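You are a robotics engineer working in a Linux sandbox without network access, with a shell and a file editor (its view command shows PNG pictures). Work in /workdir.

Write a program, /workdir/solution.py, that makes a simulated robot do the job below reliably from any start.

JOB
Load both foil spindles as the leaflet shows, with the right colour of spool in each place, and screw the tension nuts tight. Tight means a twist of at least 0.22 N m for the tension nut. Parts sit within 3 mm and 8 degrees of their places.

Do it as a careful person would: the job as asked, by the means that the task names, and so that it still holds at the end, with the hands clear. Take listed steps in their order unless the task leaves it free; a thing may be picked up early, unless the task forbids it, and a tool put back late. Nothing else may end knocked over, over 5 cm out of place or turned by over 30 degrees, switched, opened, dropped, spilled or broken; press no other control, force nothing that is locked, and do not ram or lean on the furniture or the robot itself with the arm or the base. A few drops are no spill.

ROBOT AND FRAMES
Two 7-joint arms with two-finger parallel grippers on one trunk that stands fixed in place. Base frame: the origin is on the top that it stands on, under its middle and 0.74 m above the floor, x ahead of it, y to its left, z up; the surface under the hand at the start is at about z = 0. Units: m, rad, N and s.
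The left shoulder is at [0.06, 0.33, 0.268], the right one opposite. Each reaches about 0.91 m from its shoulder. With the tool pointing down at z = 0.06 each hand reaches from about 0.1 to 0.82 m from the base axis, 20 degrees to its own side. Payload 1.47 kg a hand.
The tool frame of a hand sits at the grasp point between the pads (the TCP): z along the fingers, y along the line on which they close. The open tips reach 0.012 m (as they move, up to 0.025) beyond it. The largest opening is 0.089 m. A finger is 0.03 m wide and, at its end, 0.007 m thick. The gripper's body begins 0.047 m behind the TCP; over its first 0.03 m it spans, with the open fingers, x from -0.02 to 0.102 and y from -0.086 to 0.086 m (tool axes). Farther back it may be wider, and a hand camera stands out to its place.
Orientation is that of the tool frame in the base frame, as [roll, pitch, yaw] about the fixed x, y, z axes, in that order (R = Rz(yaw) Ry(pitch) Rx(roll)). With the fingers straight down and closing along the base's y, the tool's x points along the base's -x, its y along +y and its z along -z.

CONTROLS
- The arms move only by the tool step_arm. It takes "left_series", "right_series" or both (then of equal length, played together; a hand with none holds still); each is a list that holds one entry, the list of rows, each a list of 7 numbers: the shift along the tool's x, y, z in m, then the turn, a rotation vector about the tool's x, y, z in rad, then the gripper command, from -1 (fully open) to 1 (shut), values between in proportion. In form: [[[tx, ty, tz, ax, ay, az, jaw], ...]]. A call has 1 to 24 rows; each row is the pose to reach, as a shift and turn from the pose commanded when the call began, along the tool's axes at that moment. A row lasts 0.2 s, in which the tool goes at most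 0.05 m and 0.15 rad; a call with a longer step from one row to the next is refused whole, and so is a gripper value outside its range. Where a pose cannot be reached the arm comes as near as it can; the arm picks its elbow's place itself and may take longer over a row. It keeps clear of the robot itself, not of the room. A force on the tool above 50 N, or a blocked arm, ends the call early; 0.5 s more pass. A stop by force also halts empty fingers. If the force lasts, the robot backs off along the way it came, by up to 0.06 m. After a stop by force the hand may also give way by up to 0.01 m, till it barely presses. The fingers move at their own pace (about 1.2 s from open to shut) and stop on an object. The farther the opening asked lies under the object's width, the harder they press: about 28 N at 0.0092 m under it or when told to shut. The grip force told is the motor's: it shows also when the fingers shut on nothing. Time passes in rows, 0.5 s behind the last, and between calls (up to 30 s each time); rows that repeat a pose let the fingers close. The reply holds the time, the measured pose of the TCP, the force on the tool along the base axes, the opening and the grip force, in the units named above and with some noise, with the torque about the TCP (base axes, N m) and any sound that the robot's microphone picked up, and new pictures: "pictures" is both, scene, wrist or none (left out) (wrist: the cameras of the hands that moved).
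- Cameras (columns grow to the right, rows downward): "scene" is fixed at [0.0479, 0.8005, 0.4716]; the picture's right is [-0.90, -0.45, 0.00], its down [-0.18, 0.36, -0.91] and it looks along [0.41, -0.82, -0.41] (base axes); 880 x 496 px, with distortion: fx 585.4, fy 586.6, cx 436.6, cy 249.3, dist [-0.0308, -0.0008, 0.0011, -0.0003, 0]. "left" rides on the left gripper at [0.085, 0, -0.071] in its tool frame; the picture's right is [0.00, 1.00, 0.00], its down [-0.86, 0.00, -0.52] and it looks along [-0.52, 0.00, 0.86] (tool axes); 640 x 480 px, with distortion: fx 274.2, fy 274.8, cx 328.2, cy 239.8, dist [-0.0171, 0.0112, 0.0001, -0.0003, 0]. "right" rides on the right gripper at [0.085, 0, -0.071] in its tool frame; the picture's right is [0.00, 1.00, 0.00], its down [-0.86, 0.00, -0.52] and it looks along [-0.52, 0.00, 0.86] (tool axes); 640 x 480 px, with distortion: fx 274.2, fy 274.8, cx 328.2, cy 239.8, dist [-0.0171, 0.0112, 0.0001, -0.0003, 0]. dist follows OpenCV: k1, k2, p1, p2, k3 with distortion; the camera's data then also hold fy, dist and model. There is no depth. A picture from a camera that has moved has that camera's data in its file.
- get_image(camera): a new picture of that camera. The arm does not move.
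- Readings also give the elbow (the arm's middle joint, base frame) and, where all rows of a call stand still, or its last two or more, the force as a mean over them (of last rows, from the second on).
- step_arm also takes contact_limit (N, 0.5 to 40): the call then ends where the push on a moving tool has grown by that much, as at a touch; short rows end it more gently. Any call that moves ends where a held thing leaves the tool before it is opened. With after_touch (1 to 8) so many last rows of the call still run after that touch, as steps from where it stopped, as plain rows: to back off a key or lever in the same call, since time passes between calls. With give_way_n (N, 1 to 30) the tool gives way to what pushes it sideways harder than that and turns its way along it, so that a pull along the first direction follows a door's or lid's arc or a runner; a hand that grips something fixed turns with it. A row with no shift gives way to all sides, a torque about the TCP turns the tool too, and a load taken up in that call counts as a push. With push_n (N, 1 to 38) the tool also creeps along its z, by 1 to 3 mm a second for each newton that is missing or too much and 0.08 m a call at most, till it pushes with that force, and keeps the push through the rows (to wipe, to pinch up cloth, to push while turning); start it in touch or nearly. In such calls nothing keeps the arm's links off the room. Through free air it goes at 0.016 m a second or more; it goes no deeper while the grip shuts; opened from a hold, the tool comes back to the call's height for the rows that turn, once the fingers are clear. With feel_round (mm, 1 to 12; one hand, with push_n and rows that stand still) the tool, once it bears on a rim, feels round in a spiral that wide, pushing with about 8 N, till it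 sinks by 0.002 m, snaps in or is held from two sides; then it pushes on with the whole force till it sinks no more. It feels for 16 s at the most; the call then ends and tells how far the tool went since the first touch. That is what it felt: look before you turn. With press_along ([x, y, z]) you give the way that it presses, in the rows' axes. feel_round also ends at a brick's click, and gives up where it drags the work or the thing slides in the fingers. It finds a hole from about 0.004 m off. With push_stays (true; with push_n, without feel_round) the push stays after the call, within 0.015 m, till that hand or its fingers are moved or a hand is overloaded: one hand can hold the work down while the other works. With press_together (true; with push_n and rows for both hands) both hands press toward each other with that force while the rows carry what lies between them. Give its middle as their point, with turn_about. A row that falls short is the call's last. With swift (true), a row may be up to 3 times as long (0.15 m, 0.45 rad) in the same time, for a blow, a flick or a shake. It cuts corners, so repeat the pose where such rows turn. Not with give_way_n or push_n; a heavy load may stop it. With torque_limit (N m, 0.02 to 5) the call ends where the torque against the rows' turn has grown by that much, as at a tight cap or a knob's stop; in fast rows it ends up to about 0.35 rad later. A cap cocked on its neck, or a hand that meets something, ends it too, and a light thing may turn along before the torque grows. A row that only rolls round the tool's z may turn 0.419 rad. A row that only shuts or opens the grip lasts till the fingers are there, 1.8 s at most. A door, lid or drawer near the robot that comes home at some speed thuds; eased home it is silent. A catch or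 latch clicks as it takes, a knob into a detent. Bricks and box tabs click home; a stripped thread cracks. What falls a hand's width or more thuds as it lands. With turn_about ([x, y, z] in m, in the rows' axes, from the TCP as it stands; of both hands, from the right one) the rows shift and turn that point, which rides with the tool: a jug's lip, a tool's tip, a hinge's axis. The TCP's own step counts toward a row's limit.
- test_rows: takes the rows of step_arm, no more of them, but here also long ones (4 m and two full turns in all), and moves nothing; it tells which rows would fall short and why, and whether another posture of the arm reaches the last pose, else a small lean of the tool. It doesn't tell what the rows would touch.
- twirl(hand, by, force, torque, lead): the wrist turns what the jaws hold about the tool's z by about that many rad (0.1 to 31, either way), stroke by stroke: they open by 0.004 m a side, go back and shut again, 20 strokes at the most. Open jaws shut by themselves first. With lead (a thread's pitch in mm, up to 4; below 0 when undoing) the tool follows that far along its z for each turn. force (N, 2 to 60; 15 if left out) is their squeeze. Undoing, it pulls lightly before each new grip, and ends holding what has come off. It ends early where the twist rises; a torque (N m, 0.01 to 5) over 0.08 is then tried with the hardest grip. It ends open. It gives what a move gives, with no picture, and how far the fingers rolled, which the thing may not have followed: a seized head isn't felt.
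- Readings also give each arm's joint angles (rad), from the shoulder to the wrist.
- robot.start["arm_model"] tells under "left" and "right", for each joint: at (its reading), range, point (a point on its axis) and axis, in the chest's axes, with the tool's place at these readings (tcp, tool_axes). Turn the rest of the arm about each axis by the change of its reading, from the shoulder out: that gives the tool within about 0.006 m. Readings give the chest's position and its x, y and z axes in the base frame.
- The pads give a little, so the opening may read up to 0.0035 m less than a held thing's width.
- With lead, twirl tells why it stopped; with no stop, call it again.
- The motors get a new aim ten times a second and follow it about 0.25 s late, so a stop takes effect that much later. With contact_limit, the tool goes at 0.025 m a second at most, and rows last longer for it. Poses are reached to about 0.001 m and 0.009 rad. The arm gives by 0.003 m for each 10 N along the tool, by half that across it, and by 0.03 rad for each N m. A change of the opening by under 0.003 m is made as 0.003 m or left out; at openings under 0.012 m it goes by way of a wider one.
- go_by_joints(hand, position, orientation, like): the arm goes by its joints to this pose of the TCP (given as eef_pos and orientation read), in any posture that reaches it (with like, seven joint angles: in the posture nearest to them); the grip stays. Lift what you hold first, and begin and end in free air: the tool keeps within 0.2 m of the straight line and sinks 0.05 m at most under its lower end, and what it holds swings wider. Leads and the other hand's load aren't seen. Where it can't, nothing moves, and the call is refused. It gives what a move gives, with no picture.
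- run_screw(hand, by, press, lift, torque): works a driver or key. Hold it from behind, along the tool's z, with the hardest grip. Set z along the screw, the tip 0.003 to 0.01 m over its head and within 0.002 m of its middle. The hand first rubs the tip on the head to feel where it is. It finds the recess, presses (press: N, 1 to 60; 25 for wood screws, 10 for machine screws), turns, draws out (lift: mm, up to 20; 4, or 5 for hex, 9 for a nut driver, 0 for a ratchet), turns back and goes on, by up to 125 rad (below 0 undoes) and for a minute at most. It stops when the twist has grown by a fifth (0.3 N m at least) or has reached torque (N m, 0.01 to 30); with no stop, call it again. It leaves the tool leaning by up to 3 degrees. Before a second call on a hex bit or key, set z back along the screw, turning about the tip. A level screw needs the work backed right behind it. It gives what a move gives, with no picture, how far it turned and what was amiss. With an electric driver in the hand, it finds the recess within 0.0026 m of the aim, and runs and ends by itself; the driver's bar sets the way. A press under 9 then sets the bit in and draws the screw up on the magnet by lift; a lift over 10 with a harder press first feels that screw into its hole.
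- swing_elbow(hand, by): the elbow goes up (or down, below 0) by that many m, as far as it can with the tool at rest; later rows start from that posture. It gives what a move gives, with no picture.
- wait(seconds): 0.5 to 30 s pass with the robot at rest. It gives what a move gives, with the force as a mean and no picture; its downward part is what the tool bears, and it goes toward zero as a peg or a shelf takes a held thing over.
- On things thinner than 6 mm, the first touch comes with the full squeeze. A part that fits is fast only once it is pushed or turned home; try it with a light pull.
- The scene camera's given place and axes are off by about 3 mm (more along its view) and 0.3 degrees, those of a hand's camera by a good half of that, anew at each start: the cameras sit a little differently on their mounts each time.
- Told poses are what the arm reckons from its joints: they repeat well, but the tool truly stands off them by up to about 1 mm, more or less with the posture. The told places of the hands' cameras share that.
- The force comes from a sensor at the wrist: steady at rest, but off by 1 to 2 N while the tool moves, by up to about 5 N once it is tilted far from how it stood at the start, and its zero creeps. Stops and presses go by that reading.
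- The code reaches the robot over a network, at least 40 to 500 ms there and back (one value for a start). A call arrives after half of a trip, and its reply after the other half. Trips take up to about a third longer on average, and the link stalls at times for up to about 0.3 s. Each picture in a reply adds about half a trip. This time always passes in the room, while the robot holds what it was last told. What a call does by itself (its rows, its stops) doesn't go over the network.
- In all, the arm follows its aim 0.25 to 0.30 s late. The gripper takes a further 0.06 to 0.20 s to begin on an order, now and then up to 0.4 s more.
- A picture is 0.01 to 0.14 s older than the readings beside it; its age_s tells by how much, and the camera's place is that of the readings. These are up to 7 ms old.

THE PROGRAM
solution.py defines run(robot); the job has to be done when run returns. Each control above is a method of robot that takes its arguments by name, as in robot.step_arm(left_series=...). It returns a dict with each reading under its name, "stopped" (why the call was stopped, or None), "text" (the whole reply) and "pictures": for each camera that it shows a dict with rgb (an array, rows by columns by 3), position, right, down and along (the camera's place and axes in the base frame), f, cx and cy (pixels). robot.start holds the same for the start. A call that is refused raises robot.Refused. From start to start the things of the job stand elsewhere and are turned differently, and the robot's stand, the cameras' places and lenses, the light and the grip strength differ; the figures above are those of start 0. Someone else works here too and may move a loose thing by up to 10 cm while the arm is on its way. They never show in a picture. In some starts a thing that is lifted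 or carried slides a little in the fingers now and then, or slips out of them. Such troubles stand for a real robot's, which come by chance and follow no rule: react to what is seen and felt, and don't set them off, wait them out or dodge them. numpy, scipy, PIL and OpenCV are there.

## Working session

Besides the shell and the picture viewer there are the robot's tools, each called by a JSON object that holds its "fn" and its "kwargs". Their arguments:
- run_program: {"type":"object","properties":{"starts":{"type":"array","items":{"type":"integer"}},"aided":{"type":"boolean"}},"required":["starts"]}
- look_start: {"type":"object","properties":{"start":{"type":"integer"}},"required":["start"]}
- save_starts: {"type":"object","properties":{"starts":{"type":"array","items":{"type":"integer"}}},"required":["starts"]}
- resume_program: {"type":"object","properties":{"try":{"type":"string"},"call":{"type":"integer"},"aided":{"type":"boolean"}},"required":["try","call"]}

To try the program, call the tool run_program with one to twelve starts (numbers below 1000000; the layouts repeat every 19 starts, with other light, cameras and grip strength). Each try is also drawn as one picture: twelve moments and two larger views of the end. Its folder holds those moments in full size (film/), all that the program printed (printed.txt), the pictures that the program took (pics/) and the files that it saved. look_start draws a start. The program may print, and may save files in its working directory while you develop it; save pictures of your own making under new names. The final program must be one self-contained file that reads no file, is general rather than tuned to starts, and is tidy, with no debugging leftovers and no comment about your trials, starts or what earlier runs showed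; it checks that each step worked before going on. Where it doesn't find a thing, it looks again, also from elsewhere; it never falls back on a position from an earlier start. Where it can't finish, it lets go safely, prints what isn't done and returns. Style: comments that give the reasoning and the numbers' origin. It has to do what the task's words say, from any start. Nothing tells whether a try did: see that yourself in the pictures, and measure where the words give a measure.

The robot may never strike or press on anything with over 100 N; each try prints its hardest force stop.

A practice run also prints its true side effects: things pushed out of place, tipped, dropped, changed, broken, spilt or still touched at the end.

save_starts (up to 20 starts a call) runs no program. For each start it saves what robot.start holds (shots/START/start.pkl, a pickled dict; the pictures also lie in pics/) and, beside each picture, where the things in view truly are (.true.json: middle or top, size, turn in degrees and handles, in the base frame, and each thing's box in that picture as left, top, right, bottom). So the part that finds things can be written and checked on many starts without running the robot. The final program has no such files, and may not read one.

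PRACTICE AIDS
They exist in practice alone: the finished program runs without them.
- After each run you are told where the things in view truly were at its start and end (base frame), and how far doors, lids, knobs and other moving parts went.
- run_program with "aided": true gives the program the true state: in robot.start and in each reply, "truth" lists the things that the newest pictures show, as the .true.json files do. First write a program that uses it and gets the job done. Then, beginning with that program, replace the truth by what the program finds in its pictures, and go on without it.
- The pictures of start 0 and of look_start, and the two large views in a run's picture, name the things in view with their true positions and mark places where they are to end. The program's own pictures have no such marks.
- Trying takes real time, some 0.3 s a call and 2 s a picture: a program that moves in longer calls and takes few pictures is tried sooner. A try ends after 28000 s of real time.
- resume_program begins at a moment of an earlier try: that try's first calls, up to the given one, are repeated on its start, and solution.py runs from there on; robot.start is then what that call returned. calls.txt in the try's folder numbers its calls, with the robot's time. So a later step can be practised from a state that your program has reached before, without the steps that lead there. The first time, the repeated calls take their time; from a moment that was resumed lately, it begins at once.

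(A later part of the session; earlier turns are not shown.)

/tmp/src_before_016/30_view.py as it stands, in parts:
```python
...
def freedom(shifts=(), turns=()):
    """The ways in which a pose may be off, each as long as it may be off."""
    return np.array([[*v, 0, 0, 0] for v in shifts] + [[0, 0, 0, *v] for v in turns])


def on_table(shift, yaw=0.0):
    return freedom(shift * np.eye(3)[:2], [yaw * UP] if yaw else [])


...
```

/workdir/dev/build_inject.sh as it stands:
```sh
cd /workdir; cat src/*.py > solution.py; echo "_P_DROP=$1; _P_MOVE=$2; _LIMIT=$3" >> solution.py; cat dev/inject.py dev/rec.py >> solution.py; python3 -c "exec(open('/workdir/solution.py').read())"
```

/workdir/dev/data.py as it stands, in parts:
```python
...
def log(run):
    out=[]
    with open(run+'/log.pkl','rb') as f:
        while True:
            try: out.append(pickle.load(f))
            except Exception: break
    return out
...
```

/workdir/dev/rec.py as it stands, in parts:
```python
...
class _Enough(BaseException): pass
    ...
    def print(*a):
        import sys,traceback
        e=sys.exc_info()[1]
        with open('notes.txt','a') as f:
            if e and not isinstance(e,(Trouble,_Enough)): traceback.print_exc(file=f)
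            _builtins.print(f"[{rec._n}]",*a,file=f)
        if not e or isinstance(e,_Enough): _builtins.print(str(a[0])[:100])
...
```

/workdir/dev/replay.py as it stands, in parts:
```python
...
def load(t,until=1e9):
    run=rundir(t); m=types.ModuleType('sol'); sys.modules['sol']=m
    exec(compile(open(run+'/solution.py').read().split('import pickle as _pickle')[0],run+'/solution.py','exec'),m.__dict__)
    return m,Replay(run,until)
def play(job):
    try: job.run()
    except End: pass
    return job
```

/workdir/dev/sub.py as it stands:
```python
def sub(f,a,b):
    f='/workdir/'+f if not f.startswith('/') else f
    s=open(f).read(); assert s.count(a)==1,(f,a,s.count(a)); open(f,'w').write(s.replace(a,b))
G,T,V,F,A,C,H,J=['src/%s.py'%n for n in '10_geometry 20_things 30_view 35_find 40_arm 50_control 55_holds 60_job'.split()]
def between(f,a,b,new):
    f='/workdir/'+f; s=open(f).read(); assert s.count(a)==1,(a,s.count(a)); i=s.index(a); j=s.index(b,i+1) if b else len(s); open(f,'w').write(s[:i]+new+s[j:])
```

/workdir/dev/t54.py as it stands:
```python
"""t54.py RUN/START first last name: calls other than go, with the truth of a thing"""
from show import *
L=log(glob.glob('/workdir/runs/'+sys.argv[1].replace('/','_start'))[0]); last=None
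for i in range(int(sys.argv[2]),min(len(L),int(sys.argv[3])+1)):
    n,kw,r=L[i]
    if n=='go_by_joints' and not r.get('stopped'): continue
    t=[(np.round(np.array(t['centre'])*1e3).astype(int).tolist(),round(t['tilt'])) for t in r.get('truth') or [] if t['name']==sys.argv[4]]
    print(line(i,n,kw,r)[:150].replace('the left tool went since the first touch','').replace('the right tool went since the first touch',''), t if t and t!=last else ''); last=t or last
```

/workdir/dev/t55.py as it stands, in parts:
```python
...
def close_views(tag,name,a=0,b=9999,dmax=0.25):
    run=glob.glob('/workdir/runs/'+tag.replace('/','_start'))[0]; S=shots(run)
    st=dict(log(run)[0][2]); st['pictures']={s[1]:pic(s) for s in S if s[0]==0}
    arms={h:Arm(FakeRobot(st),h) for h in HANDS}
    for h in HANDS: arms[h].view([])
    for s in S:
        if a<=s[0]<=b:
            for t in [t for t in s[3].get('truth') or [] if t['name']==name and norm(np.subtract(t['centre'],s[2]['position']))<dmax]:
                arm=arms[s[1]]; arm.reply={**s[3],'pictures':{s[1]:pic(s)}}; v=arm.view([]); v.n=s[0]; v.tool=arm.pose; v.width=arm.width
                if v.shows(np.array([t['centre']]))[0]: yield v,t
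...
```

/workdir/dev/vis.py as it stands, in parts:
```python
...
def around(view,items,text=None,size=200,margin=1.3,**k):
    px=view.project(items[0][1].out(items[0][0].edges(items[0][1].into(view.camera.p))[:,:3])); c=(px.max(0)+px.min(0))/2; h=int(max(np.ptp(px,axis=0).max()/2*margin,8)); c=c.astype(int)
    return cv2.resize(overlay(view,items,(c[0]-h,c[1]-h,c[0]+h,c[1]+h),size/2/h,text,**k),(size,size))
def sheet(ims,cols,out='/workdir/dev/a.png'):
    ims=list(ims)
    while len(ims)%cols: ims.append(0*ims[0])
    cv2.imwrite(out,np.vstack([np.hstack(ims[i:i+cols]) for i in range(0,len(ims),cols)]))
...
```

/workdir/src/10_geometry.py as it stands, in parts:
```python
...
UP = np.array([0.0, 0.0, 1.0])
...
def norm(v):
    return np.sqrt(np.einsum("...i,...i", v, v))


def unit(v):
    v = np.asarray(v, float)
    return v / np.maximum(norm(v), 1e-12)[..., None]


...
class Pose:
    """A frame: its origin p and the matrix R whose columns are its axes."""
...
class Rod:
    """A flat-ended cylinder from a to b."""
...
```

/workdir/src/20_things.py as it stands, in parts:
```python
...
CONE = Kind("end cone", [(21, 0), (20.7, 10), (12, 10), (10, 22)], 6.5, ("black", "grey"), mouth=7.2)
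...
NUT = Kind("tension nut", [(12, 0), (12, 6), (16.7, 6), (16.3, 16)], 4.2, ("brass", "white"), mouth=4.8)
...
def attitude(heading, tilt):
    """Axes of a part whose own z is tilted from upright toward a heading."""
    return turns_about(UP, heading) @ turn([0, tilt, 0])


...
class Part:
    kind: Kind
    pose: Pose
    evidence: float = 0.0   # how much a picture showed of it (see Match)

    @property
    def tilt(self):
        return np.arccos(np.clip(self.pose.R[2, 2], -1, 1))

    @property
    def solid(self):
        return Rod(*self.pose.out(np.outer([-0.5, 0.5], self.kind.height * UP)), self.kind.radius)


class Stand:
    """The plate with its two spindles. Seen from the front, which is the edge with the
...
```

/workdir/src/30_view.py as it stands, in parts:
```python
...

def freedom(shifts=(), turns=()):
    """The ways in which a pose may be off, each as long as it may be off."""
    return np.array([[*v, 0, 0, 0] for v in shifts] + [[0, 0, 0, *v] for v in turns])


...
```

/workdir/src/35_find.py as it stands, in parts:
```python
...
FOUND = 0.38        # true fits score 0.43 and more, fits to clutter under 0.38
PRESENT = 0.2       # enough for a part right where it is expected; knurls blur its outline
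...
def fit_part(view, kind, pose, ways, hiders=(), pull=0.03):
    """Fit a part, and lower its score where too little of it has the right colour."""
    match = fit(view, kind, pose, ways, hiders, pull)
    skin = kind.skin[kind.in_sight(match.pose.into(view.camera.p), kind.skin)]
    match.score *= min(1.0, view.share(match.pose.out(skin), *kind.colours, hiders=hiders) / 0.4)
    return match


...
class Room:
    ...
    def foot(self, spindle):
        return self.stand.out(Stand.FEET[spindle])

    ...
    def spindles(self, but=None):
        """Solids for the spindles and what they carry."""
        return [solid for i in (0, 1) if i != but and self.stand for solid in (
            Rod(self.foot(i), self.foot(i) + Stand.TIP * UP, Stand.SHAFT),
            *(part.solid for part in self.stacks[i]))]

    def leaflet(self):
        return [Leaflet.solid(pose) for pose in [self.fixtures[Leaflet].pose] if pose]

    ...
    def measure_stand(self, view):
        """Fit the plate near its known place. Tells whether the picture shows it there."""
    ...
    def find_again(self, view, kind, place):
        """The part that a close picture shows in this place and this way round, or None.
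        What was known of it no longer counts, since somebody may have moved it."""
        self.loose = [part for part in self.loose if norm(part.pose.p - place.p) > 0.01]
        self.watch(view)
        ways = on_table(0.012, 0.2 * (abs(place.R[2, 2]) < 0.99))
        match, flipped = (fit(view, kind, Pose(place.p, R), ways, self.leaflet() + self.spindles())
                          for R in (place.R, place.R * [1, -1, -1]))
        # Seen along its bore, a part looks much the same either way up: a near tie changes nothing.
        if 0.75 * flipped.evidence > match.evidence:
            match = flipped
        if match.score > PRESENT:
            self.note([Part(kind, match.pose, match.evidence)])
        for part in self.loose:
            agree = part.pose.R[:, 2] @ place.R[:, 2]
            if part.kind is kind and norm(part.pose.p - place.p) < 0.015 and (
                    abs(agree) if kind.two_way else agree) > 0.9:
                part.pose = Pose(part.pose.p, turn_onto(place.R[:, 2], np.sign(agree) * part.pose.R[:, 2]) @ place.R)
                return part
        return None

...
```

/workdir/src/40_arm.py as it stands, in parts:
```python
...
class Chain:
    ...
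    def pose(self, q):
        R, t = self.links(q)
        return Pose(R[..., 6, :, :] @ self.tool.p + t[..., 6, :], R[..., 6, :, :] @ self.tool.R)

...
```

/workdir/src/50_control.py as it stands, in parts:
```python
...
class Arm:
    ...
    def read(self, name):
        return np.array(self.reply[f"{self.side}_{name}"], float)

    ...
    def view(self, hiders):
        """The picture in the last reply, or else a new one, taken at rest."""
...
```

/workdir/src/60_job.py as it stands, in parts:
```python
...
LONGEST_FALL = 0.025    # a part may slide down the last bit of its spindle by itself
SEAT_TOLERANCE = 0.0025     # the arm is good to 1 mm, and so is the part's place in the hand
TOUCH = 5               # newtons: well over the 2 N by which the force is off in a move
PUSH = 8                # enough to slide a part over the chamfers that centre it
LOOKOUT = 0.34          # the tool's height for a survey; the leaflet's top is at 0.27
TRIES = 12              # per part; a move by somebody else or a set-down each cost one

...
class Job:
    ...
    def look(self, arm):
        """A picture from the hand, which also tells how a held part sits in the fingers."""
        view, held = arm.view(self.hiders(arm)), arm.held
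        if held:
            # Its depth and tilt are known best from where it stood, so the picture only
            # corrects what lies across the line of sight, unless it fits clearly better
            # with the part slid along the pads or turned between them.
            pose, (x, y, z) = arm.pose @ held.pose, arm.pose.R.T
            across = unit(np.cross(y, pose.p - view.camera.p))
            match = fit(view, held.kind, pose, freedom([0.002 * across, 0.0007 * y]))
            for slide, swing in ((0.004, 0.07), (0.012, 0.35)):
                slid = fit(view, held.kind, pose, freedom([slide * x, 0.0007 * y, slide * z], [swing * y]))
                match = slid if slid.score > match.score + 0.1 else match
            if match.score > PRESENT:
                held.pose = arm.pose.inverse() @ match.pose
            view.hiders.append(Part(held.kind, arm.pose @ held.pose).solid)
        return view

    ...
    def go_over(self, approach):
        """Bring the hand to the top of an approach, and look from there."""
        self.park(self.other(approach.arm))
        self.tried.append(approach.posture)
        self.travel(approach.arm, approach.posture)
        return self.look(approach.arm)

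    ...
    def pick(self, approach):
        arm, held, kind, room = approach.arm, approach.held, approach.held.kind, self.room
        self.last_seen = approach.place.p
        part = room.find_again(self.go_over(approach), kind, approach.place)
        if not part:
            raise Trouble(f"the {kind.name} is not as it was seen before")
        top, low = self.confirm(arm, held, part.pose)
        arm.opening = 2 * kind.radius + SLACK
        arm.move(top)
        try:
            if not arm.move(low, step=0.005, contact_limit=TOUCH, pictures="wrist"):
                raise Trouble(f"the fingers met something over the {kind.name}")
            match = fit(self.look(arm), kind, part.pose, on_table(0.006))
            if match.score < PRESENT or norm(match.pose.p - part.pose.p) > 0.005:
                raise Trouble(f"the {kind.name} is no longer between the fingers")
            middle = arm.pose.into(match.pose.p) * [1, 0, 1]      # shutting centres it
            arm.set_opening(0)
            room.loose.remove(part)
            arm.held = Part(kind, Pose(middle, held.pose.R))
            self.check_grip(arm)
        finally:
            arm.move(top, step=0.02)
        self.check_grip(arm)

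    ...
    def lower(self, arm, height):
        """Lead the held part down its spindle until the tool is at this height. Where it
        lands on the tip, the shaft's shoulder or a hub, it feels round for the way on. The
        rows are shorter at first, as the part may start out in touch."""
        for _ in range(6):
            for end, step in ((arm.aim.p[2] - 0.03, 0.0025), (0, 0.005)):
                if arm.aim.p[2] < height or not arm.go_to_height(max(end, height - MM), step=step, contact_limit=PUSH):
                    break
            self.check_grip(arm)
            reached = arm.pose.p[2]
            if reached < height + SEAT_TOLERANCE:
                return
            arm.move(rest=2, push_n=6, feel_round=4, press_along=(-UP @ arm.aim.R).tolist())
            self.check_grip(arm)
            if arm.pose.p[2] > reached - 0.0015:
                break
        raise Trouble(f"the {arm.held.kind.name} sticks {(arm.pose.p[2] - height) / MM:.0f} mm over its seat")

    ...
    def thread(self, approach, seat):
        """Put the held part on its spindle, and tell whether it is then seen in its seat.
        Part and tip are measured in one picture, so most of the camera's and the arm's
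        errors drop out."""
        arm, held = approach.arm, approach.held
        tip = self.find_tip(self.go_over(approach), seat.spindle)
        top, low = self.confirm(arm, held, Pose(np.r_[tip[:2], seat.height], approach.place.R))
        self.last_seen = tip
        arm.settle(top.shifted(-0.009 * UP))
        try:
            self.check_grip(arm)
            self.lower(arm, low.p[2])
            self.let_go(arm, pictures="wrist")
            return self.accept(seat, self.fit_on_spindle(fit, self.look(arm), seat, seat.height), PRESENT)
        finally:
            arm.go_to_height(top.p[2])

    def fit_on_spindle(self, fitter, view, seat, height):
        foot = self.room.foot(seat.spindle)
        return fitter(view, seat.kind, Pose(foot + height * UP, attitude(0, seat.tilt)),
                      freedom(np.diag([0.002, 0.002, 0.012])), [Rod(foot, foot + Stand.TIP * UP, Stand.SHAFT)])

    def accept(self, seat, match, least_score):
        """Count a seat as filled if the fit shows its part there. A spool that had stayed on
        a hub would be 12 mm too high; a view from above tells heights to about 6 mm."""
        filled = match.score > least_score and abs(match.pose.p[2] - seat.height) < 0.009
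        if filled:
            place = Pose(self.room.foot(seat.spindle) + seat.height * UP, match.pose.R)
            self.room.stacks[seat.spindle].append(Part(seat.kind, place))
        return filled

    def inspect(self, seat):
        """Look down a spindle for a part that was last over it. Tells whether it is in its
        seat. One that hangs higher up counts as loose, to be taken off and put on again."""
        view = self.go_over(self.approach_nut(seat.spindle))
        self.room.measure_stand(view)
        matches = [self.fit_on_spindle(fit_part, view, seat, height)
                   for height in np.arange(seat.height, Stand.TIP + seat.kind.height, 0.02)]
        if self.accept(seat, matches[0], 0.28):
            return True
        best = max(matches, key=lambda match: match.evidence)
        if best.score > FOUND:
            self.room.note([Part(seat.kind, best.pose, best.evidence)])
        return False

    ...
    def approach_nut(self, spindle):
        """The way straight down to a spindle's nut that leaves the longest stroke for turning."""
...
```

```bash
cd /workdir/dev && python3 t54.py 022/156 405 468 "tension nut" | cut -c1-130; cat > t58.py <<'EOF'
"""t58.py RUN/START first last KIND: replay, with each close fit of this kind"""
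from replay import *
import vis
m,r=load(sys.argv[1],int(sys.argv[3])+1); m.print=lambda *a:None; K=getattr(m,sys.argv[4]); ims=[]
f0=m.fit
def fit(view,shape,pose,*a,**k):
    x=f0(view,shape,pose,*a,**k); who=sys._getframe(1).f_code.co_name; who2=sys._getframe(2).f_code.co_name
    if shape is K and r.n>=int(sys.argv[2]) and who2!='find_parts' and who!='look':
        t='%d %s s%.2f e%d t%d z%.0f d%.0f'%(r.n,who[:3],x.score,x.evidence,np.degrees(np.arccos(x.pose.R[2,2])),x.pose.p[2]*1e3,1e3*m.norm(x.pose.p-pose.p))
        ims.append(vis.around(view,[(K,x.pose)],t))
    return x
m.fit=fit
job=play(m.Job(r)); print(len(ims)); vis.sheet(ims[:30],6,sys.argv[5] if len(sys.argv)>5 else '/workdir/dev/a.png')
EOF
python3 t58.py 022/156 421 479 NUT
```

```text
405 861s st l [161.3 -144.0 215.1] w51.3 F[0.0 -0.3 -0.2]  [([161, -145, 164], 0)]
410 872s stP r [282.1 -508.3 87.3] w51.6 F[-0.9 0.1 -0.4]  
411 875s st r [282.1 -507.1 87.3] w51.6 F[-1.0 0.1 -0.4]  
412 878s stCP r [281.8 -507.0 26.9] w51.6 F[-1.0 0.0 -0.2]  
413 880s st r [281.7 -506.9 26.9] w33.6 F[-1.0 0.0 -0.1]  
414 881s st r [282.0 -507.4 87.2] w33.6 F[-1.0 0.0 -1.4]  
417 887s stP r [333.1 56.1 90.5] w33.6 F[-1.1 0.3 -1.1]  
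418 892s st r [333.1 56.1 90.2] w33.6 F[-1.1 0.4 -1.0]  
419 895s stC r [333.3 56.2 31.3] w33.6 F[-1.1 0.5 -0.3] stopped in row 13 (right hand): contact 
420 897s st r [333.3 56.2 31.3] w50.7 F[-1.3 0.3 -0.2]  
421 898s st r [332.9 55.5 89.1] w50.7 F[-1.2 0.4 -0.6]  
426 908s stP l [313.1 91.6 89.2] w51.3 F[-0.5 -1.8 -1.5]  
429 917s stP l [310.7 88.1 90.0] w51.3 F[-0.2 -1.5 -1.4]  
430 925s st l [311.6 88.3 89.9] w51.3 F[-0.5 -1.6 -1.4]  
431 928s stCP l [311.8 89.0 30.3] w51.3 F[-0.4 -1.7 -1.1]  
432 929s st l [312.2 88.7 90.0] w51.3 F[-0.2 -1.9 -1.2]  
434 932s stP l [312.0 88.2 90.3] w51.3 F[-0.6 -1.5 -1.0]  
435 939s st l [311.9 89.2 90.3] w51.3 F[-0.5 -1.4 -1.4]  
436 942s stCP l [312.4 89.4 30.2] w51.3 F[-0.4 -1.5 -1.5]  
437 943s st l [311.9 89.1 90.5] w51.3 F[-0.5 -1.4 -1.2]  
440 950s stP l [311.8 89.4 89.0] w51.3 F[-0.6 -1.9 -1.4]  
443 958s stP l [310.6 88.6 90.3] w51.3 F[-0.4 -1.1 -1.0]  
444 965s st l [311.8 88.7 90.1] w51.3 F[-0.4 -1.6 -1.3]  
445 968s stCP l [311.7 88.6 30.1] w51.3 F[-0.5 -1.4 -1.5]  
446 970s st l [311.6 88.8 30.0] w32.7 F[-0.4 -1.6 -1.2]  
447 971s st l [311.2 89.0 90.0] w32.7 F[-0.2 -1.6 -1.9]  
450 973s go l [354.4 39.5 150.4] w0.0 F[-0.5 -2.1 -1.5] dq0.06 heard: thud | stopped (left hand): the held thing left the tool 
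451 975s st l [353.7 39.2 150.6] w51.3 F[-0.4 -2.2 -1.8]  
453 979s stP l [412.0 -54.9 340.3] w51.3 F[0.1 -1.1 -0.9]  
455 984s stP l [434.1 -120.7 90.3] w51.3 F[1.3 -2.7 -0.9]  
456 986s st l [434.2 -120.7 90.3] w51.3 F[1.3 -2.7 -0.9]  
457 989s stCP l [434.9 -121.4 30.1] w51.3 F[1.3 -2.7 -1.1]  
458 991s st l [434.8 -121.4 30.0] w33.6 F[1.2 -2.7 -1.0]  
459 992s st l [434.3 -120.3 90.0] w33.6 F[1.1 -2.7 -1.9]  
461 995s stP l [271.9 -41.6 218.3] w33.6 F[1.6 -3.2 -0.6]  
462 997s st l [233.8 -38.5 216.6] w33.6 F[1.8 -3.5 -0.9]  
463 998s st l [233.7 -39.6 213.2] w33.6 F[1.9 -3.2 -0.7]  
464 1000s stC l [233.4 -39.5 196.1] w33.6 F[1.9 -3.1 -1.0]  
465 1001s stP l [233.4 -39.5 196.1] w50.7 F[1.9 -3.1 0.0]  
466 1002s st l [233.7 -39.3 222.6] w50.7 F[1.9 -3.0 -0.2]  
20
```

View /workdir/dev/a.png

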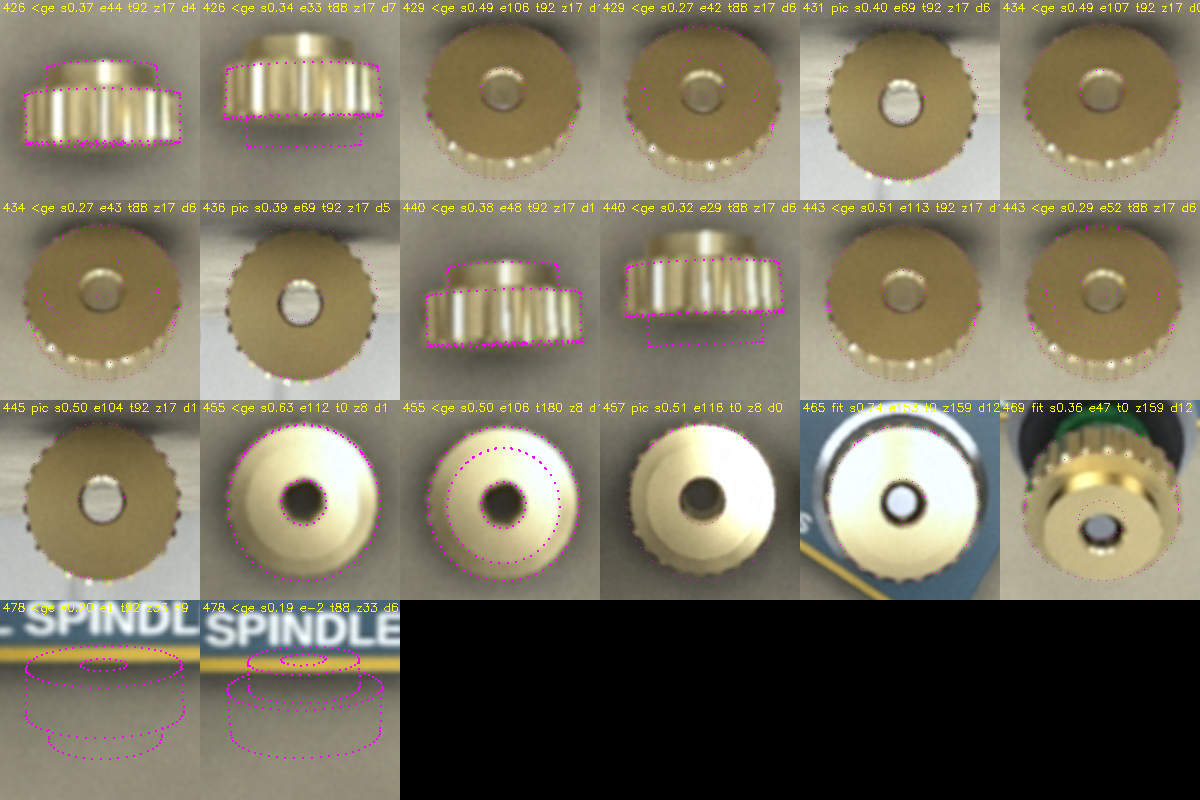

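```bash
cd /workdir/dev && cat > t56.py <<'EOF'
from t55 import *
name,k={'n':('tension nut',NUT),'c':('end cone',CONE)}[sys.argv[1]]
rows=[]
for tag in ('021/139','021/146','021/138','021/148','019/122','019/125','018/109','018/96','022/135','022/145','022/149','022/151','022/161','022/146','019/116','019/119','019/120','019/130'):
    for v,t in close_views(tag,name,dmax=0.55):
        if 4<t['tilt']<176: continue
        P=np.array(t['centre']); tl=np.pi*(t['tilt']>90)
        if (k is CONE and P[2]>0.012) or v.width<2*k.radius+0.005 or norm(v.camera.p-P)<0.14: continue
        a,b=[fit(v,k,Pose(P,attitude(0,x)),on_table(0.008)) for x in (tl,np.pi-tl)]
        if a.seen<0.75 or a.score<0.3: continue
        rows.append((t['tilt']>90,norm(v.camera.p-P),np.degrees(np.arccos(unit(v.camera.p-P)[2])),a.score,b.score,a.length,b.length))
R=np.array(rows); np.save('/tmp/rows_'+sys.argv[1],R)
for up in (0,1):
  for d0,d1 in ((0,.25),(.25,.6)):
    for a0,a1 in ((0,15),(15,90)):
        S=R[(R[:,0]==up)&(R[:,1]>d0)&(R[:,1]<=d1)&(R[:,2]>=a0)&(R[:,2]<a1)]
        if len(S): print('flipped' if up else 'upright',d1,a0,a1,len(S),*[np.percentile((S[:,4]-b)*S[:,6]/((S[:,3]-b)*S[:,5]),[50,90,100]).round(2) for b in (0.2,0.1,0.0)])
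EOF
(python3 t56.py n >/tmp/a.txt & python3 t56.py c > /tmp/b.txt; wait); cat /tmp/a.txt; echo; cat /tmp/b.txt
```

```text
upright 0.25 0 15 29 [0.41 0.55 0.63] [0.59 0.68 0.74] [0.71 0.79 0.83]
upright 0.25 15 90 77 [0.21 0.45 0.67] [0.48 0.67 0.82] [0.65 0.82 0.93]
upright 0.6 0 15 10 [0.73 0.75 0.77] [0.86 0.88 0.9 ] [0.95 0.98 1.  ]
upright 0.6 15 90 119 [0.57 0.71 0.82] [0.75 0.89 0.96] [0.86 0.99 1.05]
flipped 0.25 0 15 7 [0.63 0.95 1.17] [0.65 0.89 1.04] [0.67 0.85 0.97]
flipped 0.25 15 90 20 [0.31 0.37 0.41] [0.42 0.46 0.49] [0.47 0.51 0.53]
flipped 0.6 0 15 4 [0.78 1.23 1.38] [0.76 1.11 1.23] [0.74 1.04 1.14]
flipped 0.6 15 90 23 [0.59 0.79 0.92] [0.63 0.75 0.84] [0.65 0.73 0.8 ]

upright 0.25 0 15 27 [0.31 0.38 0.41] [0.36 0.41 0.44] [0.39 0.43 0.46]
upright 0.25 15 90 8 [0.31 0.37 0.38] [0.39 0.45 0.45] [0.44 0.49 0.5 ]
upright 0.6 0 15 6 [0.69 0.76 0.79] [0.68 0.73 0.76] [0.68 0.71 0.74]
upright 0.6 15 90 61 [0.46 0.71 0.84] [0.51 0.7  0.8 ] [0.54 0.7  0.78]
flipped 0.25 0 15 35 [0.06 0.13 0.17] [0.33 0.39 0.41] [0.52 0.58 0.59]
flipped 0.25 15 90 31 [0.21 0.33 0.41] [0.48 0.57 0.64] [0.64 0.73 0.81]
flipped 0.6 0 15 10 [0.58 0.76 0.82] [0.77 0.9  1.01] [0.9  1.   1.14]
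flipped 0.6 15 90 111 [0.37 0.56 0.86] [0.57 0.75 0.98] [0.71 0.86 1.03]
```

```bash
cd /workdir/dev && python3 - <<'EOF'
from sub import *
between(F,'''        match, flipped = (fit(''','''        if match.score > PRESENT:
            self.note''','''        # Seen along the bore, only faint edges tell which way up it is, so here they all count.
        match = max((fit(view, kind, Pose(place.p, R), ways, self.leaflet() + self.spindles())
                     for R in (place.R, place.R * [1, -1, -1])), key=lambda match: match.agreement)
''')
sub(V,'''    @property
    def evidence(self):
        """Pixels of edge that agree, beyond the 0.2 that a search finds anywhere."""
        return (self.score - 0.2) * self.length
''','''    @property
    def agreement(self):
        return self.score * self.length

    @property
    def evidence(self):
        """Pixels of edge that agree, beyond the fifth that a search finds anywhere."""
        return self.agreement - 0.2 * self.length
''')
sub(J,'''            match = fit(self.look(arm), kind, part.pose, on_table(0.006))
''','''            view, sideways = self.look(arm), low.R[:, 1]
            steepness = unit(view.camera.p - part.pose.p)[2]    # a level look tells no distance
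            ways = freedom(0.006 * np.array([sideways, steepness * np.cross(sideways, UP)]))
            match = fit(view, kind, part.pose, ways)
''')
sub(J,"TRIES = 12 ","TRIES = 20 ")
EOF
python3 t54.py 022/139 33 45 "brake disc" | cut -c1-170; python3 t54.py 022/156 252 272 "wide foil spool" | cut -c1-170; (python3 t58.py 022/139 38 48 DISC /tmp/1.png; python3 t58.py 018/105 52 62 DISC /tmp/3.png) &  python3 t58.py 022/146 64 74 DISC /tmp/2.png; wait; python3 -c "
import cv2,numpy as np
cv2.imwrite('a.png',np.vstack([cv2.imread('/tmp/%d.png'%i)[:200] for i in (1,2,3)]))"
```

```text
35 78s stP r [485.5 -54.4 213.1] w37.8 F[0.4 0.1 -0.7]  [([520, -209, 21], 0), ([489, -58, 189], 0)]
36 80s st r [510.0 -79.3 208.3] w37.8 F[0.7 -0.3 -0.8]  [([520, -209, 21], 0), ([516, -85, 185], 5)]
37 81s st r [511.2 -78.7 205.2] w37.8 F[0.5 -0.1 -0.7]  [([520, -209, 21], 0), ([517, -84, 182], 5)]
38 85s stC r [510.6 -78.6 174.9] w37.8 F[-0.5 -0.1 -0.9]  [([520, -209, 21], 0), ([516, -84, 151], 5)]
39 90s stC r [510.3 -79.0 68.5] w37.8 F[0.0 0.1 -0.5]  [([520, -209, 21], 0), ([516, -84, 45], 5)]
40 91s stP r [510.3 -79.0 68.5] w56.2 F[0.7 -0.1 -0.6]  [([520, -209, 21], 0), ([515, -84, 21], 0)]
41 93s st r [510.0 -79.2 214.3] w56.2 F[0.8 -0.5 -1.3]  
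45 99s stP r [516.0 -83.8 215.6] w56.2 F[-0.2 0.0 -0.2]  
252 519s stP r [190.1 -365.1 97.7] w68.1 F[-1.1 0.8 -0.5]  
253 524s st r [188.5 -364.0 97.6] w68.1 F[-1.0 0.8 -0.5]  
254 527s stCP r [188.6 -364.3 37.7] w68.1 F[-1.0 0.8 -0.5]  
255 529s st r [188.3 -364.1 37.7] w48.9 F[-1.0 0.8 -0.2]  
256 531s st r [188.4 -364.1 98.3] w48.9 F[2.1 0.0 -2.8]  
258 536s stP r [256.8 -89.8 233.0] w48.9 F[-1.2 0.7 -1.7]  
259 537s st r [233.6 -51.0 227.5] w48.9 F[-1.3 0.9 -1.4]  
260 538s st r [233.6 -50.9 224.0] w48.9 F[-1.0 1.0 -1.4]  
261 541s stC r [233.8 -51.2 193.9] w48.9 F[-1.1 1.0 -1.3]  
262 545s stC r [233.9 -50.8 130.8] w48.9 F[-1.7 1.3 -0.3] stopped in row 14 (right hand): contact 
263 562s stF r [233.3 -49.4 130.5] w48.9 F[-0.2 0.8 2.5] : [-0.0009 0.0013 -0.0005] 
264 564s st r [232.1 -49.5 231.7] w48.9 F[-1.0 1.2 -1.4]  
267 567s stP r [283.4 -54.7 232.8] w48.9 F[-1.0 0.4 -1.3]  
268 569s st r [238.1 -42.6 232.0] w48.9 F[-0.8 0.3 -1.3]  
269 570s st r [239.3 -42.7 228.6] w48.9 F[-0.9 0.4 -1.3]  
270 573s stC r [238.8 -42.7 198.9] w48.9 F[-0.8 0.4 -1.2]  
271 576s stC r [239.1 -42.1 130.7] w48.9 F[-1.5 -0.5 4.1]  
272 578s stP r [239.1 -42.1 130.6] w67.5 F[-1.0 0.4 -0.3]  
9
9
9
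```

View /workdir/dev/a.png

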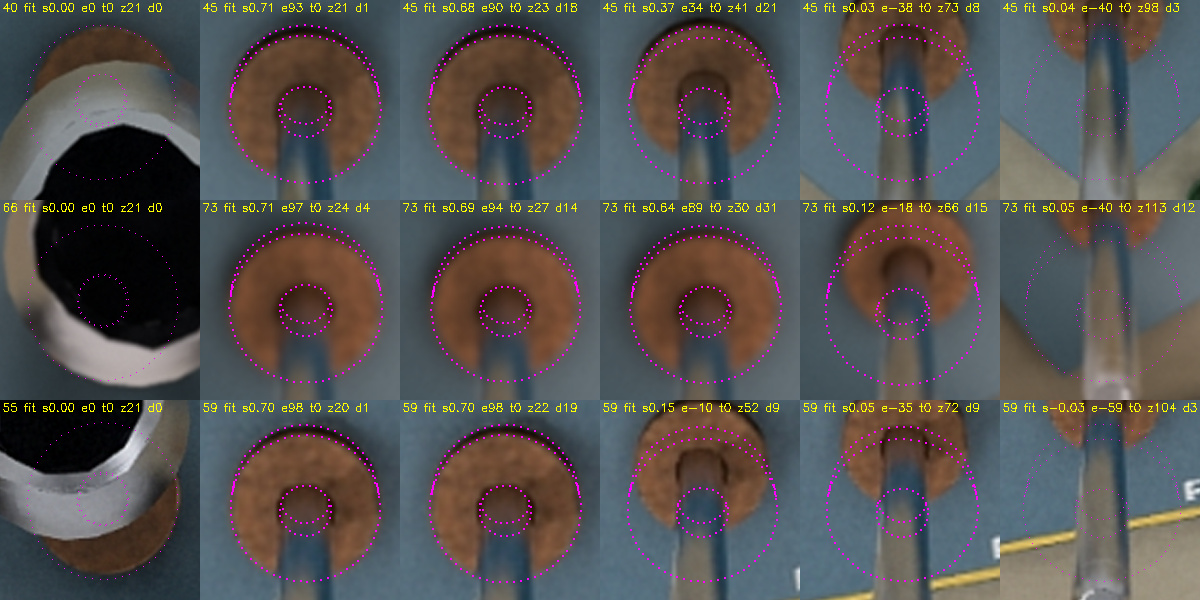

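```bash
cd /workdir/dev && python3 - <<'EOF'
from sub import *
sub(J,'''SEAT_TOLERANCE = 0.0025     # the arm is good to 1 mm, and so is the part's place in the hand
''','')
sub(J,'''        rows are shorter at first, as the part may start out in touch."""
''','''        rows are shorter at first, as the part may start out in touch."""
        # Caught there, a nut is 6 mm too high and any other part 12 mm or more.
        tolerance = 0.0025 if arm.held.kind is NUT else 0.005
''')
sub(J,"height + SEAT_TOLERANCE","height + tolerance")
sub(J,"self.fit_on_spindle(fit, self.look(arm), seat, seat.height)","self.fit_on_spindle(fit, self.look(arm), seat)")
sub(J,"def fit_on_spindle(self, fitter, view, seat, height):","def fit_on_spindle(self, fitter, view, seat):")
sub(J,"Pose(foot + height * UP, attitude(0, seat.tilt))","Pose(foot + seat.height * UP, attitude(0, seat.tilt))")
between(J,'''        """Look down a spindle for a part''','''        if best.score > FOUND:
            self.room.note''','''        """Look down a spindle for a part that was last over it. Tells whether it is in its
        seat. One that hangs higher up or upside down counts as loose, to be taken off again."""
        view = self.go_over(self.approach_nut(seat.spindle))
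        self.room.measure_stand(view)
        matches = [self.fit_on_spindle(fit_part, view, replace(seat, height=height, tilt=tilt))
                   for height in np.arange(seat.height, Stand.TIP + seat.kind.height, 0.02)
                   for tilt in (seat.tilt, np.pi - seat.tilt)]
        right_way_up = seat.kind.two_way or matches[0].evidence > matches[1].evidence
        if right_way_up and self.accept(seat, matches[0], 0.28):
            return True
        best = max(matches, key=lambda match: match.evidence)
''')
EOF
cat > t59.py <<'EOF'
"""how inspect's two ways up compare, on all close oblique views of a top part on a spindle"""
from t55 import *
for name,k in (('end cone',CONE),('tension nut',NUT)):
  out={}
  for tag in sys.argv[1:]:
    L=log(glob.glob('/workdir/runs/'+tag.replace('/','_start'))[0])
    for v,t in close_views(tag,name,dmax=0.33):
        P=np.array(t['centre']); tl=np.pi*(t['tilt']>90); z=round(P[2]*1e3)
        if z not in (37,125,171,170,172,164) or norm(v.tool.p-P)<0.05: continue
        if any(norm(np.subtract(u['centre'],P)[:2])<0.03 and u['centre'][2]>P[2]+0.003 for u in L[v.n][2]['truth']): continue
        held=[u for u in L[v.n][2]['truth'] if norm(u['centre']-v.tool.p)<0.04]
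        hid=[Rod(P*[1,1,0],P*[1,1,0]+0.169*UP,0.006)]+[Rod(u['centre']-u['size'][2]/2*UP,u['centre']+u['size'][2]/2*UP,u['size'][0]/2) for u in held]
        a,b=[fit_part(v,k,Pose(P,attitude(0,x)),freedom(np.diag([0.002,0.002,0.012])),hid) for x in (tl,np.pi-tl)]
        if a.seen>0.6: out.setdefault((z,round(t['tilt'],-1)),[]).append((a.score,b.evidence/a.evidence,abs(a.pose.p[2]-P[2])*1e3))
  for key,x in out.items(): x=np.array(x); print(name,key,len(x),np.percentile(x[:,0],[0,10,50]).round(2),np.percentile(x[:,1],[50,90,100]).round(2),np.percentile(x[:,2],[50,90,100]).round(1))
EOF
(python3 t59.py 021/139 021/146 019/116 019/119 019/120 >/tmp/a.txt & python3 t59.py 019/122 019/125 019/130 022/135 022/145 > /tmp/b.txt; wait); cat /tmp/a.txt; echo; cat /tmp/b.txt
```

```text
end cone (37, 0) 12 [0.39 0.42 0.5 ] [0.71 0.82 1.02] [0.8 2.4 3. ]
end cone (125, 180) 17 [0.5  0.52 0.64] [0.71 0.89 1.  ] [2.6 4.1 6. ]
tension nut (164, 180) 33 [0.38 0.42 0.44] [0.58 0.88 1.33] [1.  1.7 4.9]
tension nut (164, 0) 3 [0.41 0.41 0.42] [0.21 0.3  0.32] [0.6 1.1 1.2]

end cone (125, 180) 15 [0.37 0.43 0.58] [0.65 0.85 0.87] [2.6 3.8 4.2]
end cone (37, 0) 12 [0.06 0.31 0.5 ] [0.68 0.79 0.89] [0.4 0.8 1.7]
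tension nut (164, 0) 9 [0.43 0.48 0.57] [0.29 0.47 0.53] [0.6 1.1 2.2]
```

```bash
cd /workdir/dev && python3 - <<'EOF'
from sub import *
between(J,'''        matches = [self.fit_on_spindle(fit_part''','''            return True
        best = max(matches''','''        tilts = (0, np.pi) if seat.kind is NUT else (seat.tilt,)    # only a nut's ends look alike
        matches = [max((self.fit_on_spindle(fit_part, view, replace(seat, height=height, tilt=tilt))
                        for tilt in tilts), key=AGREEMENT)
                   for height in np.arange(seat.height, Stand.TIP + seat.kind.height, 0.02)]
        if self.accept(seat, matches[0], 0.28):
''')
sub(J,'''        filled = match.score > least_score and abs(match.pose.p[2] - seat.height) < 0.009
        if filled:
            place = Pose(self.room.foot(seat.spindle) + seat.height * UP, match.pose.R)
            self.room.stacks[seat.spindle].append(Part(seat.kind, place))
''','''        part = Part(seat.kind, Pose(self.room.foot(seat.spindle) + seat.height * UP, match.pose.R))
        filled = (match.score > least_score and abs(match.pose.p[2] - seat.height) < 0.009
                  and abs(part.tilt - seat.tilt) < 0.1)
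        if filled:
            self.room.stacks[seat.spindle].append(part)
''')
sub(V,'''def freedom(shifts''','''AGREEMENT, EVIDENCE = attrgetter("agreement"), attrgetter("evidence")


def freedom(shifts''')
import re
for f in (F,J):
    s=open('/workdir/'+f).read()
    s=s.replace("key=lambda match: match.evidence","key=EVIDENCE").replace("key=lambda match: match.agreement","key=AGREEMENT")
    open('/workdir/'+f,'w').write(s)
EOF
cd ..; cat src/*.py > /tmp/s.py; awk 'length>110' /tmp/s.py | wc -l;  awk 'length>120' /tmp/s.py | wc -l; python3 -m pyflakes /tmp/s.py 2>&1 | head -3; python3 dev/t54.py 022/135 452 496 "spindle stand" | cut -c1-170 | awk 'NR<12 || /\[\(/ || /stopped/'
```

```text
18
0
python3.13: No module named pyflakes
452 920s stP r [484.5 -132.4 216.9] w32.9 F[0.1 -0.8 -0.6]  [([444, -35, 85], 0)]
454 924s stP r [396.7 -182.9 340.4] w32.9 F[0.3 0.1 -0.4]  
456 930s stP r [191.6 30.4 339.5] w32.9 F[0.6 0.0 -0.6]  
458 938s stP r [436.1 -145.2 217.0] w32.9 F[-0.1 0.1 -0.2]  
459 939s st r [443.9 -110.4 211.0] w32.9 F[0.2 -0.4 -0.1]  
460 940s st r [445.2 -110.9 208.2] w32.9 F[0.0 -1.0 -0.6]  
461 942s stC r [445.1 -110.4 196.4] w32.9 F[-0.7 -0.3 -0.8] stopped in row 7 (right hand): contact 
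462 960s stF r [441.9 -114.0 191.9] w32.9 F[7.1 9.5 3.9] : [-0.0026 -0.0035 -0.0008] [([443, -38, 85], 0)]
463 961s stP r [441.9 -113.9 191.8] w51.1 F[0.1 0.0 0.8]  
464 962s st r [439.8 -118.0 213.2] w51.1 F[-0.2 -0.2 0.4]  
467 967s stP r [448.4 -96.9 215.2] w51.1 F[-0.3 0.1 0.3]  
483 1031s stT r [446.8 -99.8 182.3] w33.6 F[1.5 0.4 0.0] stopped in row 11 (right hand): the torque grew by the amount asked 
487 1037s stT r [446.6 -99.5 182.2] w33.3 F[-0.3 0.5 0.3] stopped in row 3 (right hand): the torque grew by the amount asked 
491 1046s stT r [446.7 -99.2 181.9] w32.9 F[-0.7 0.3 0.3] stopped in row 10 (right hand): the torque grew by the amount asked 
```

```bash
cd /workdir && bash dev/build_inject.sh 0.3 0.03 2000
```

```text
(no output)
```

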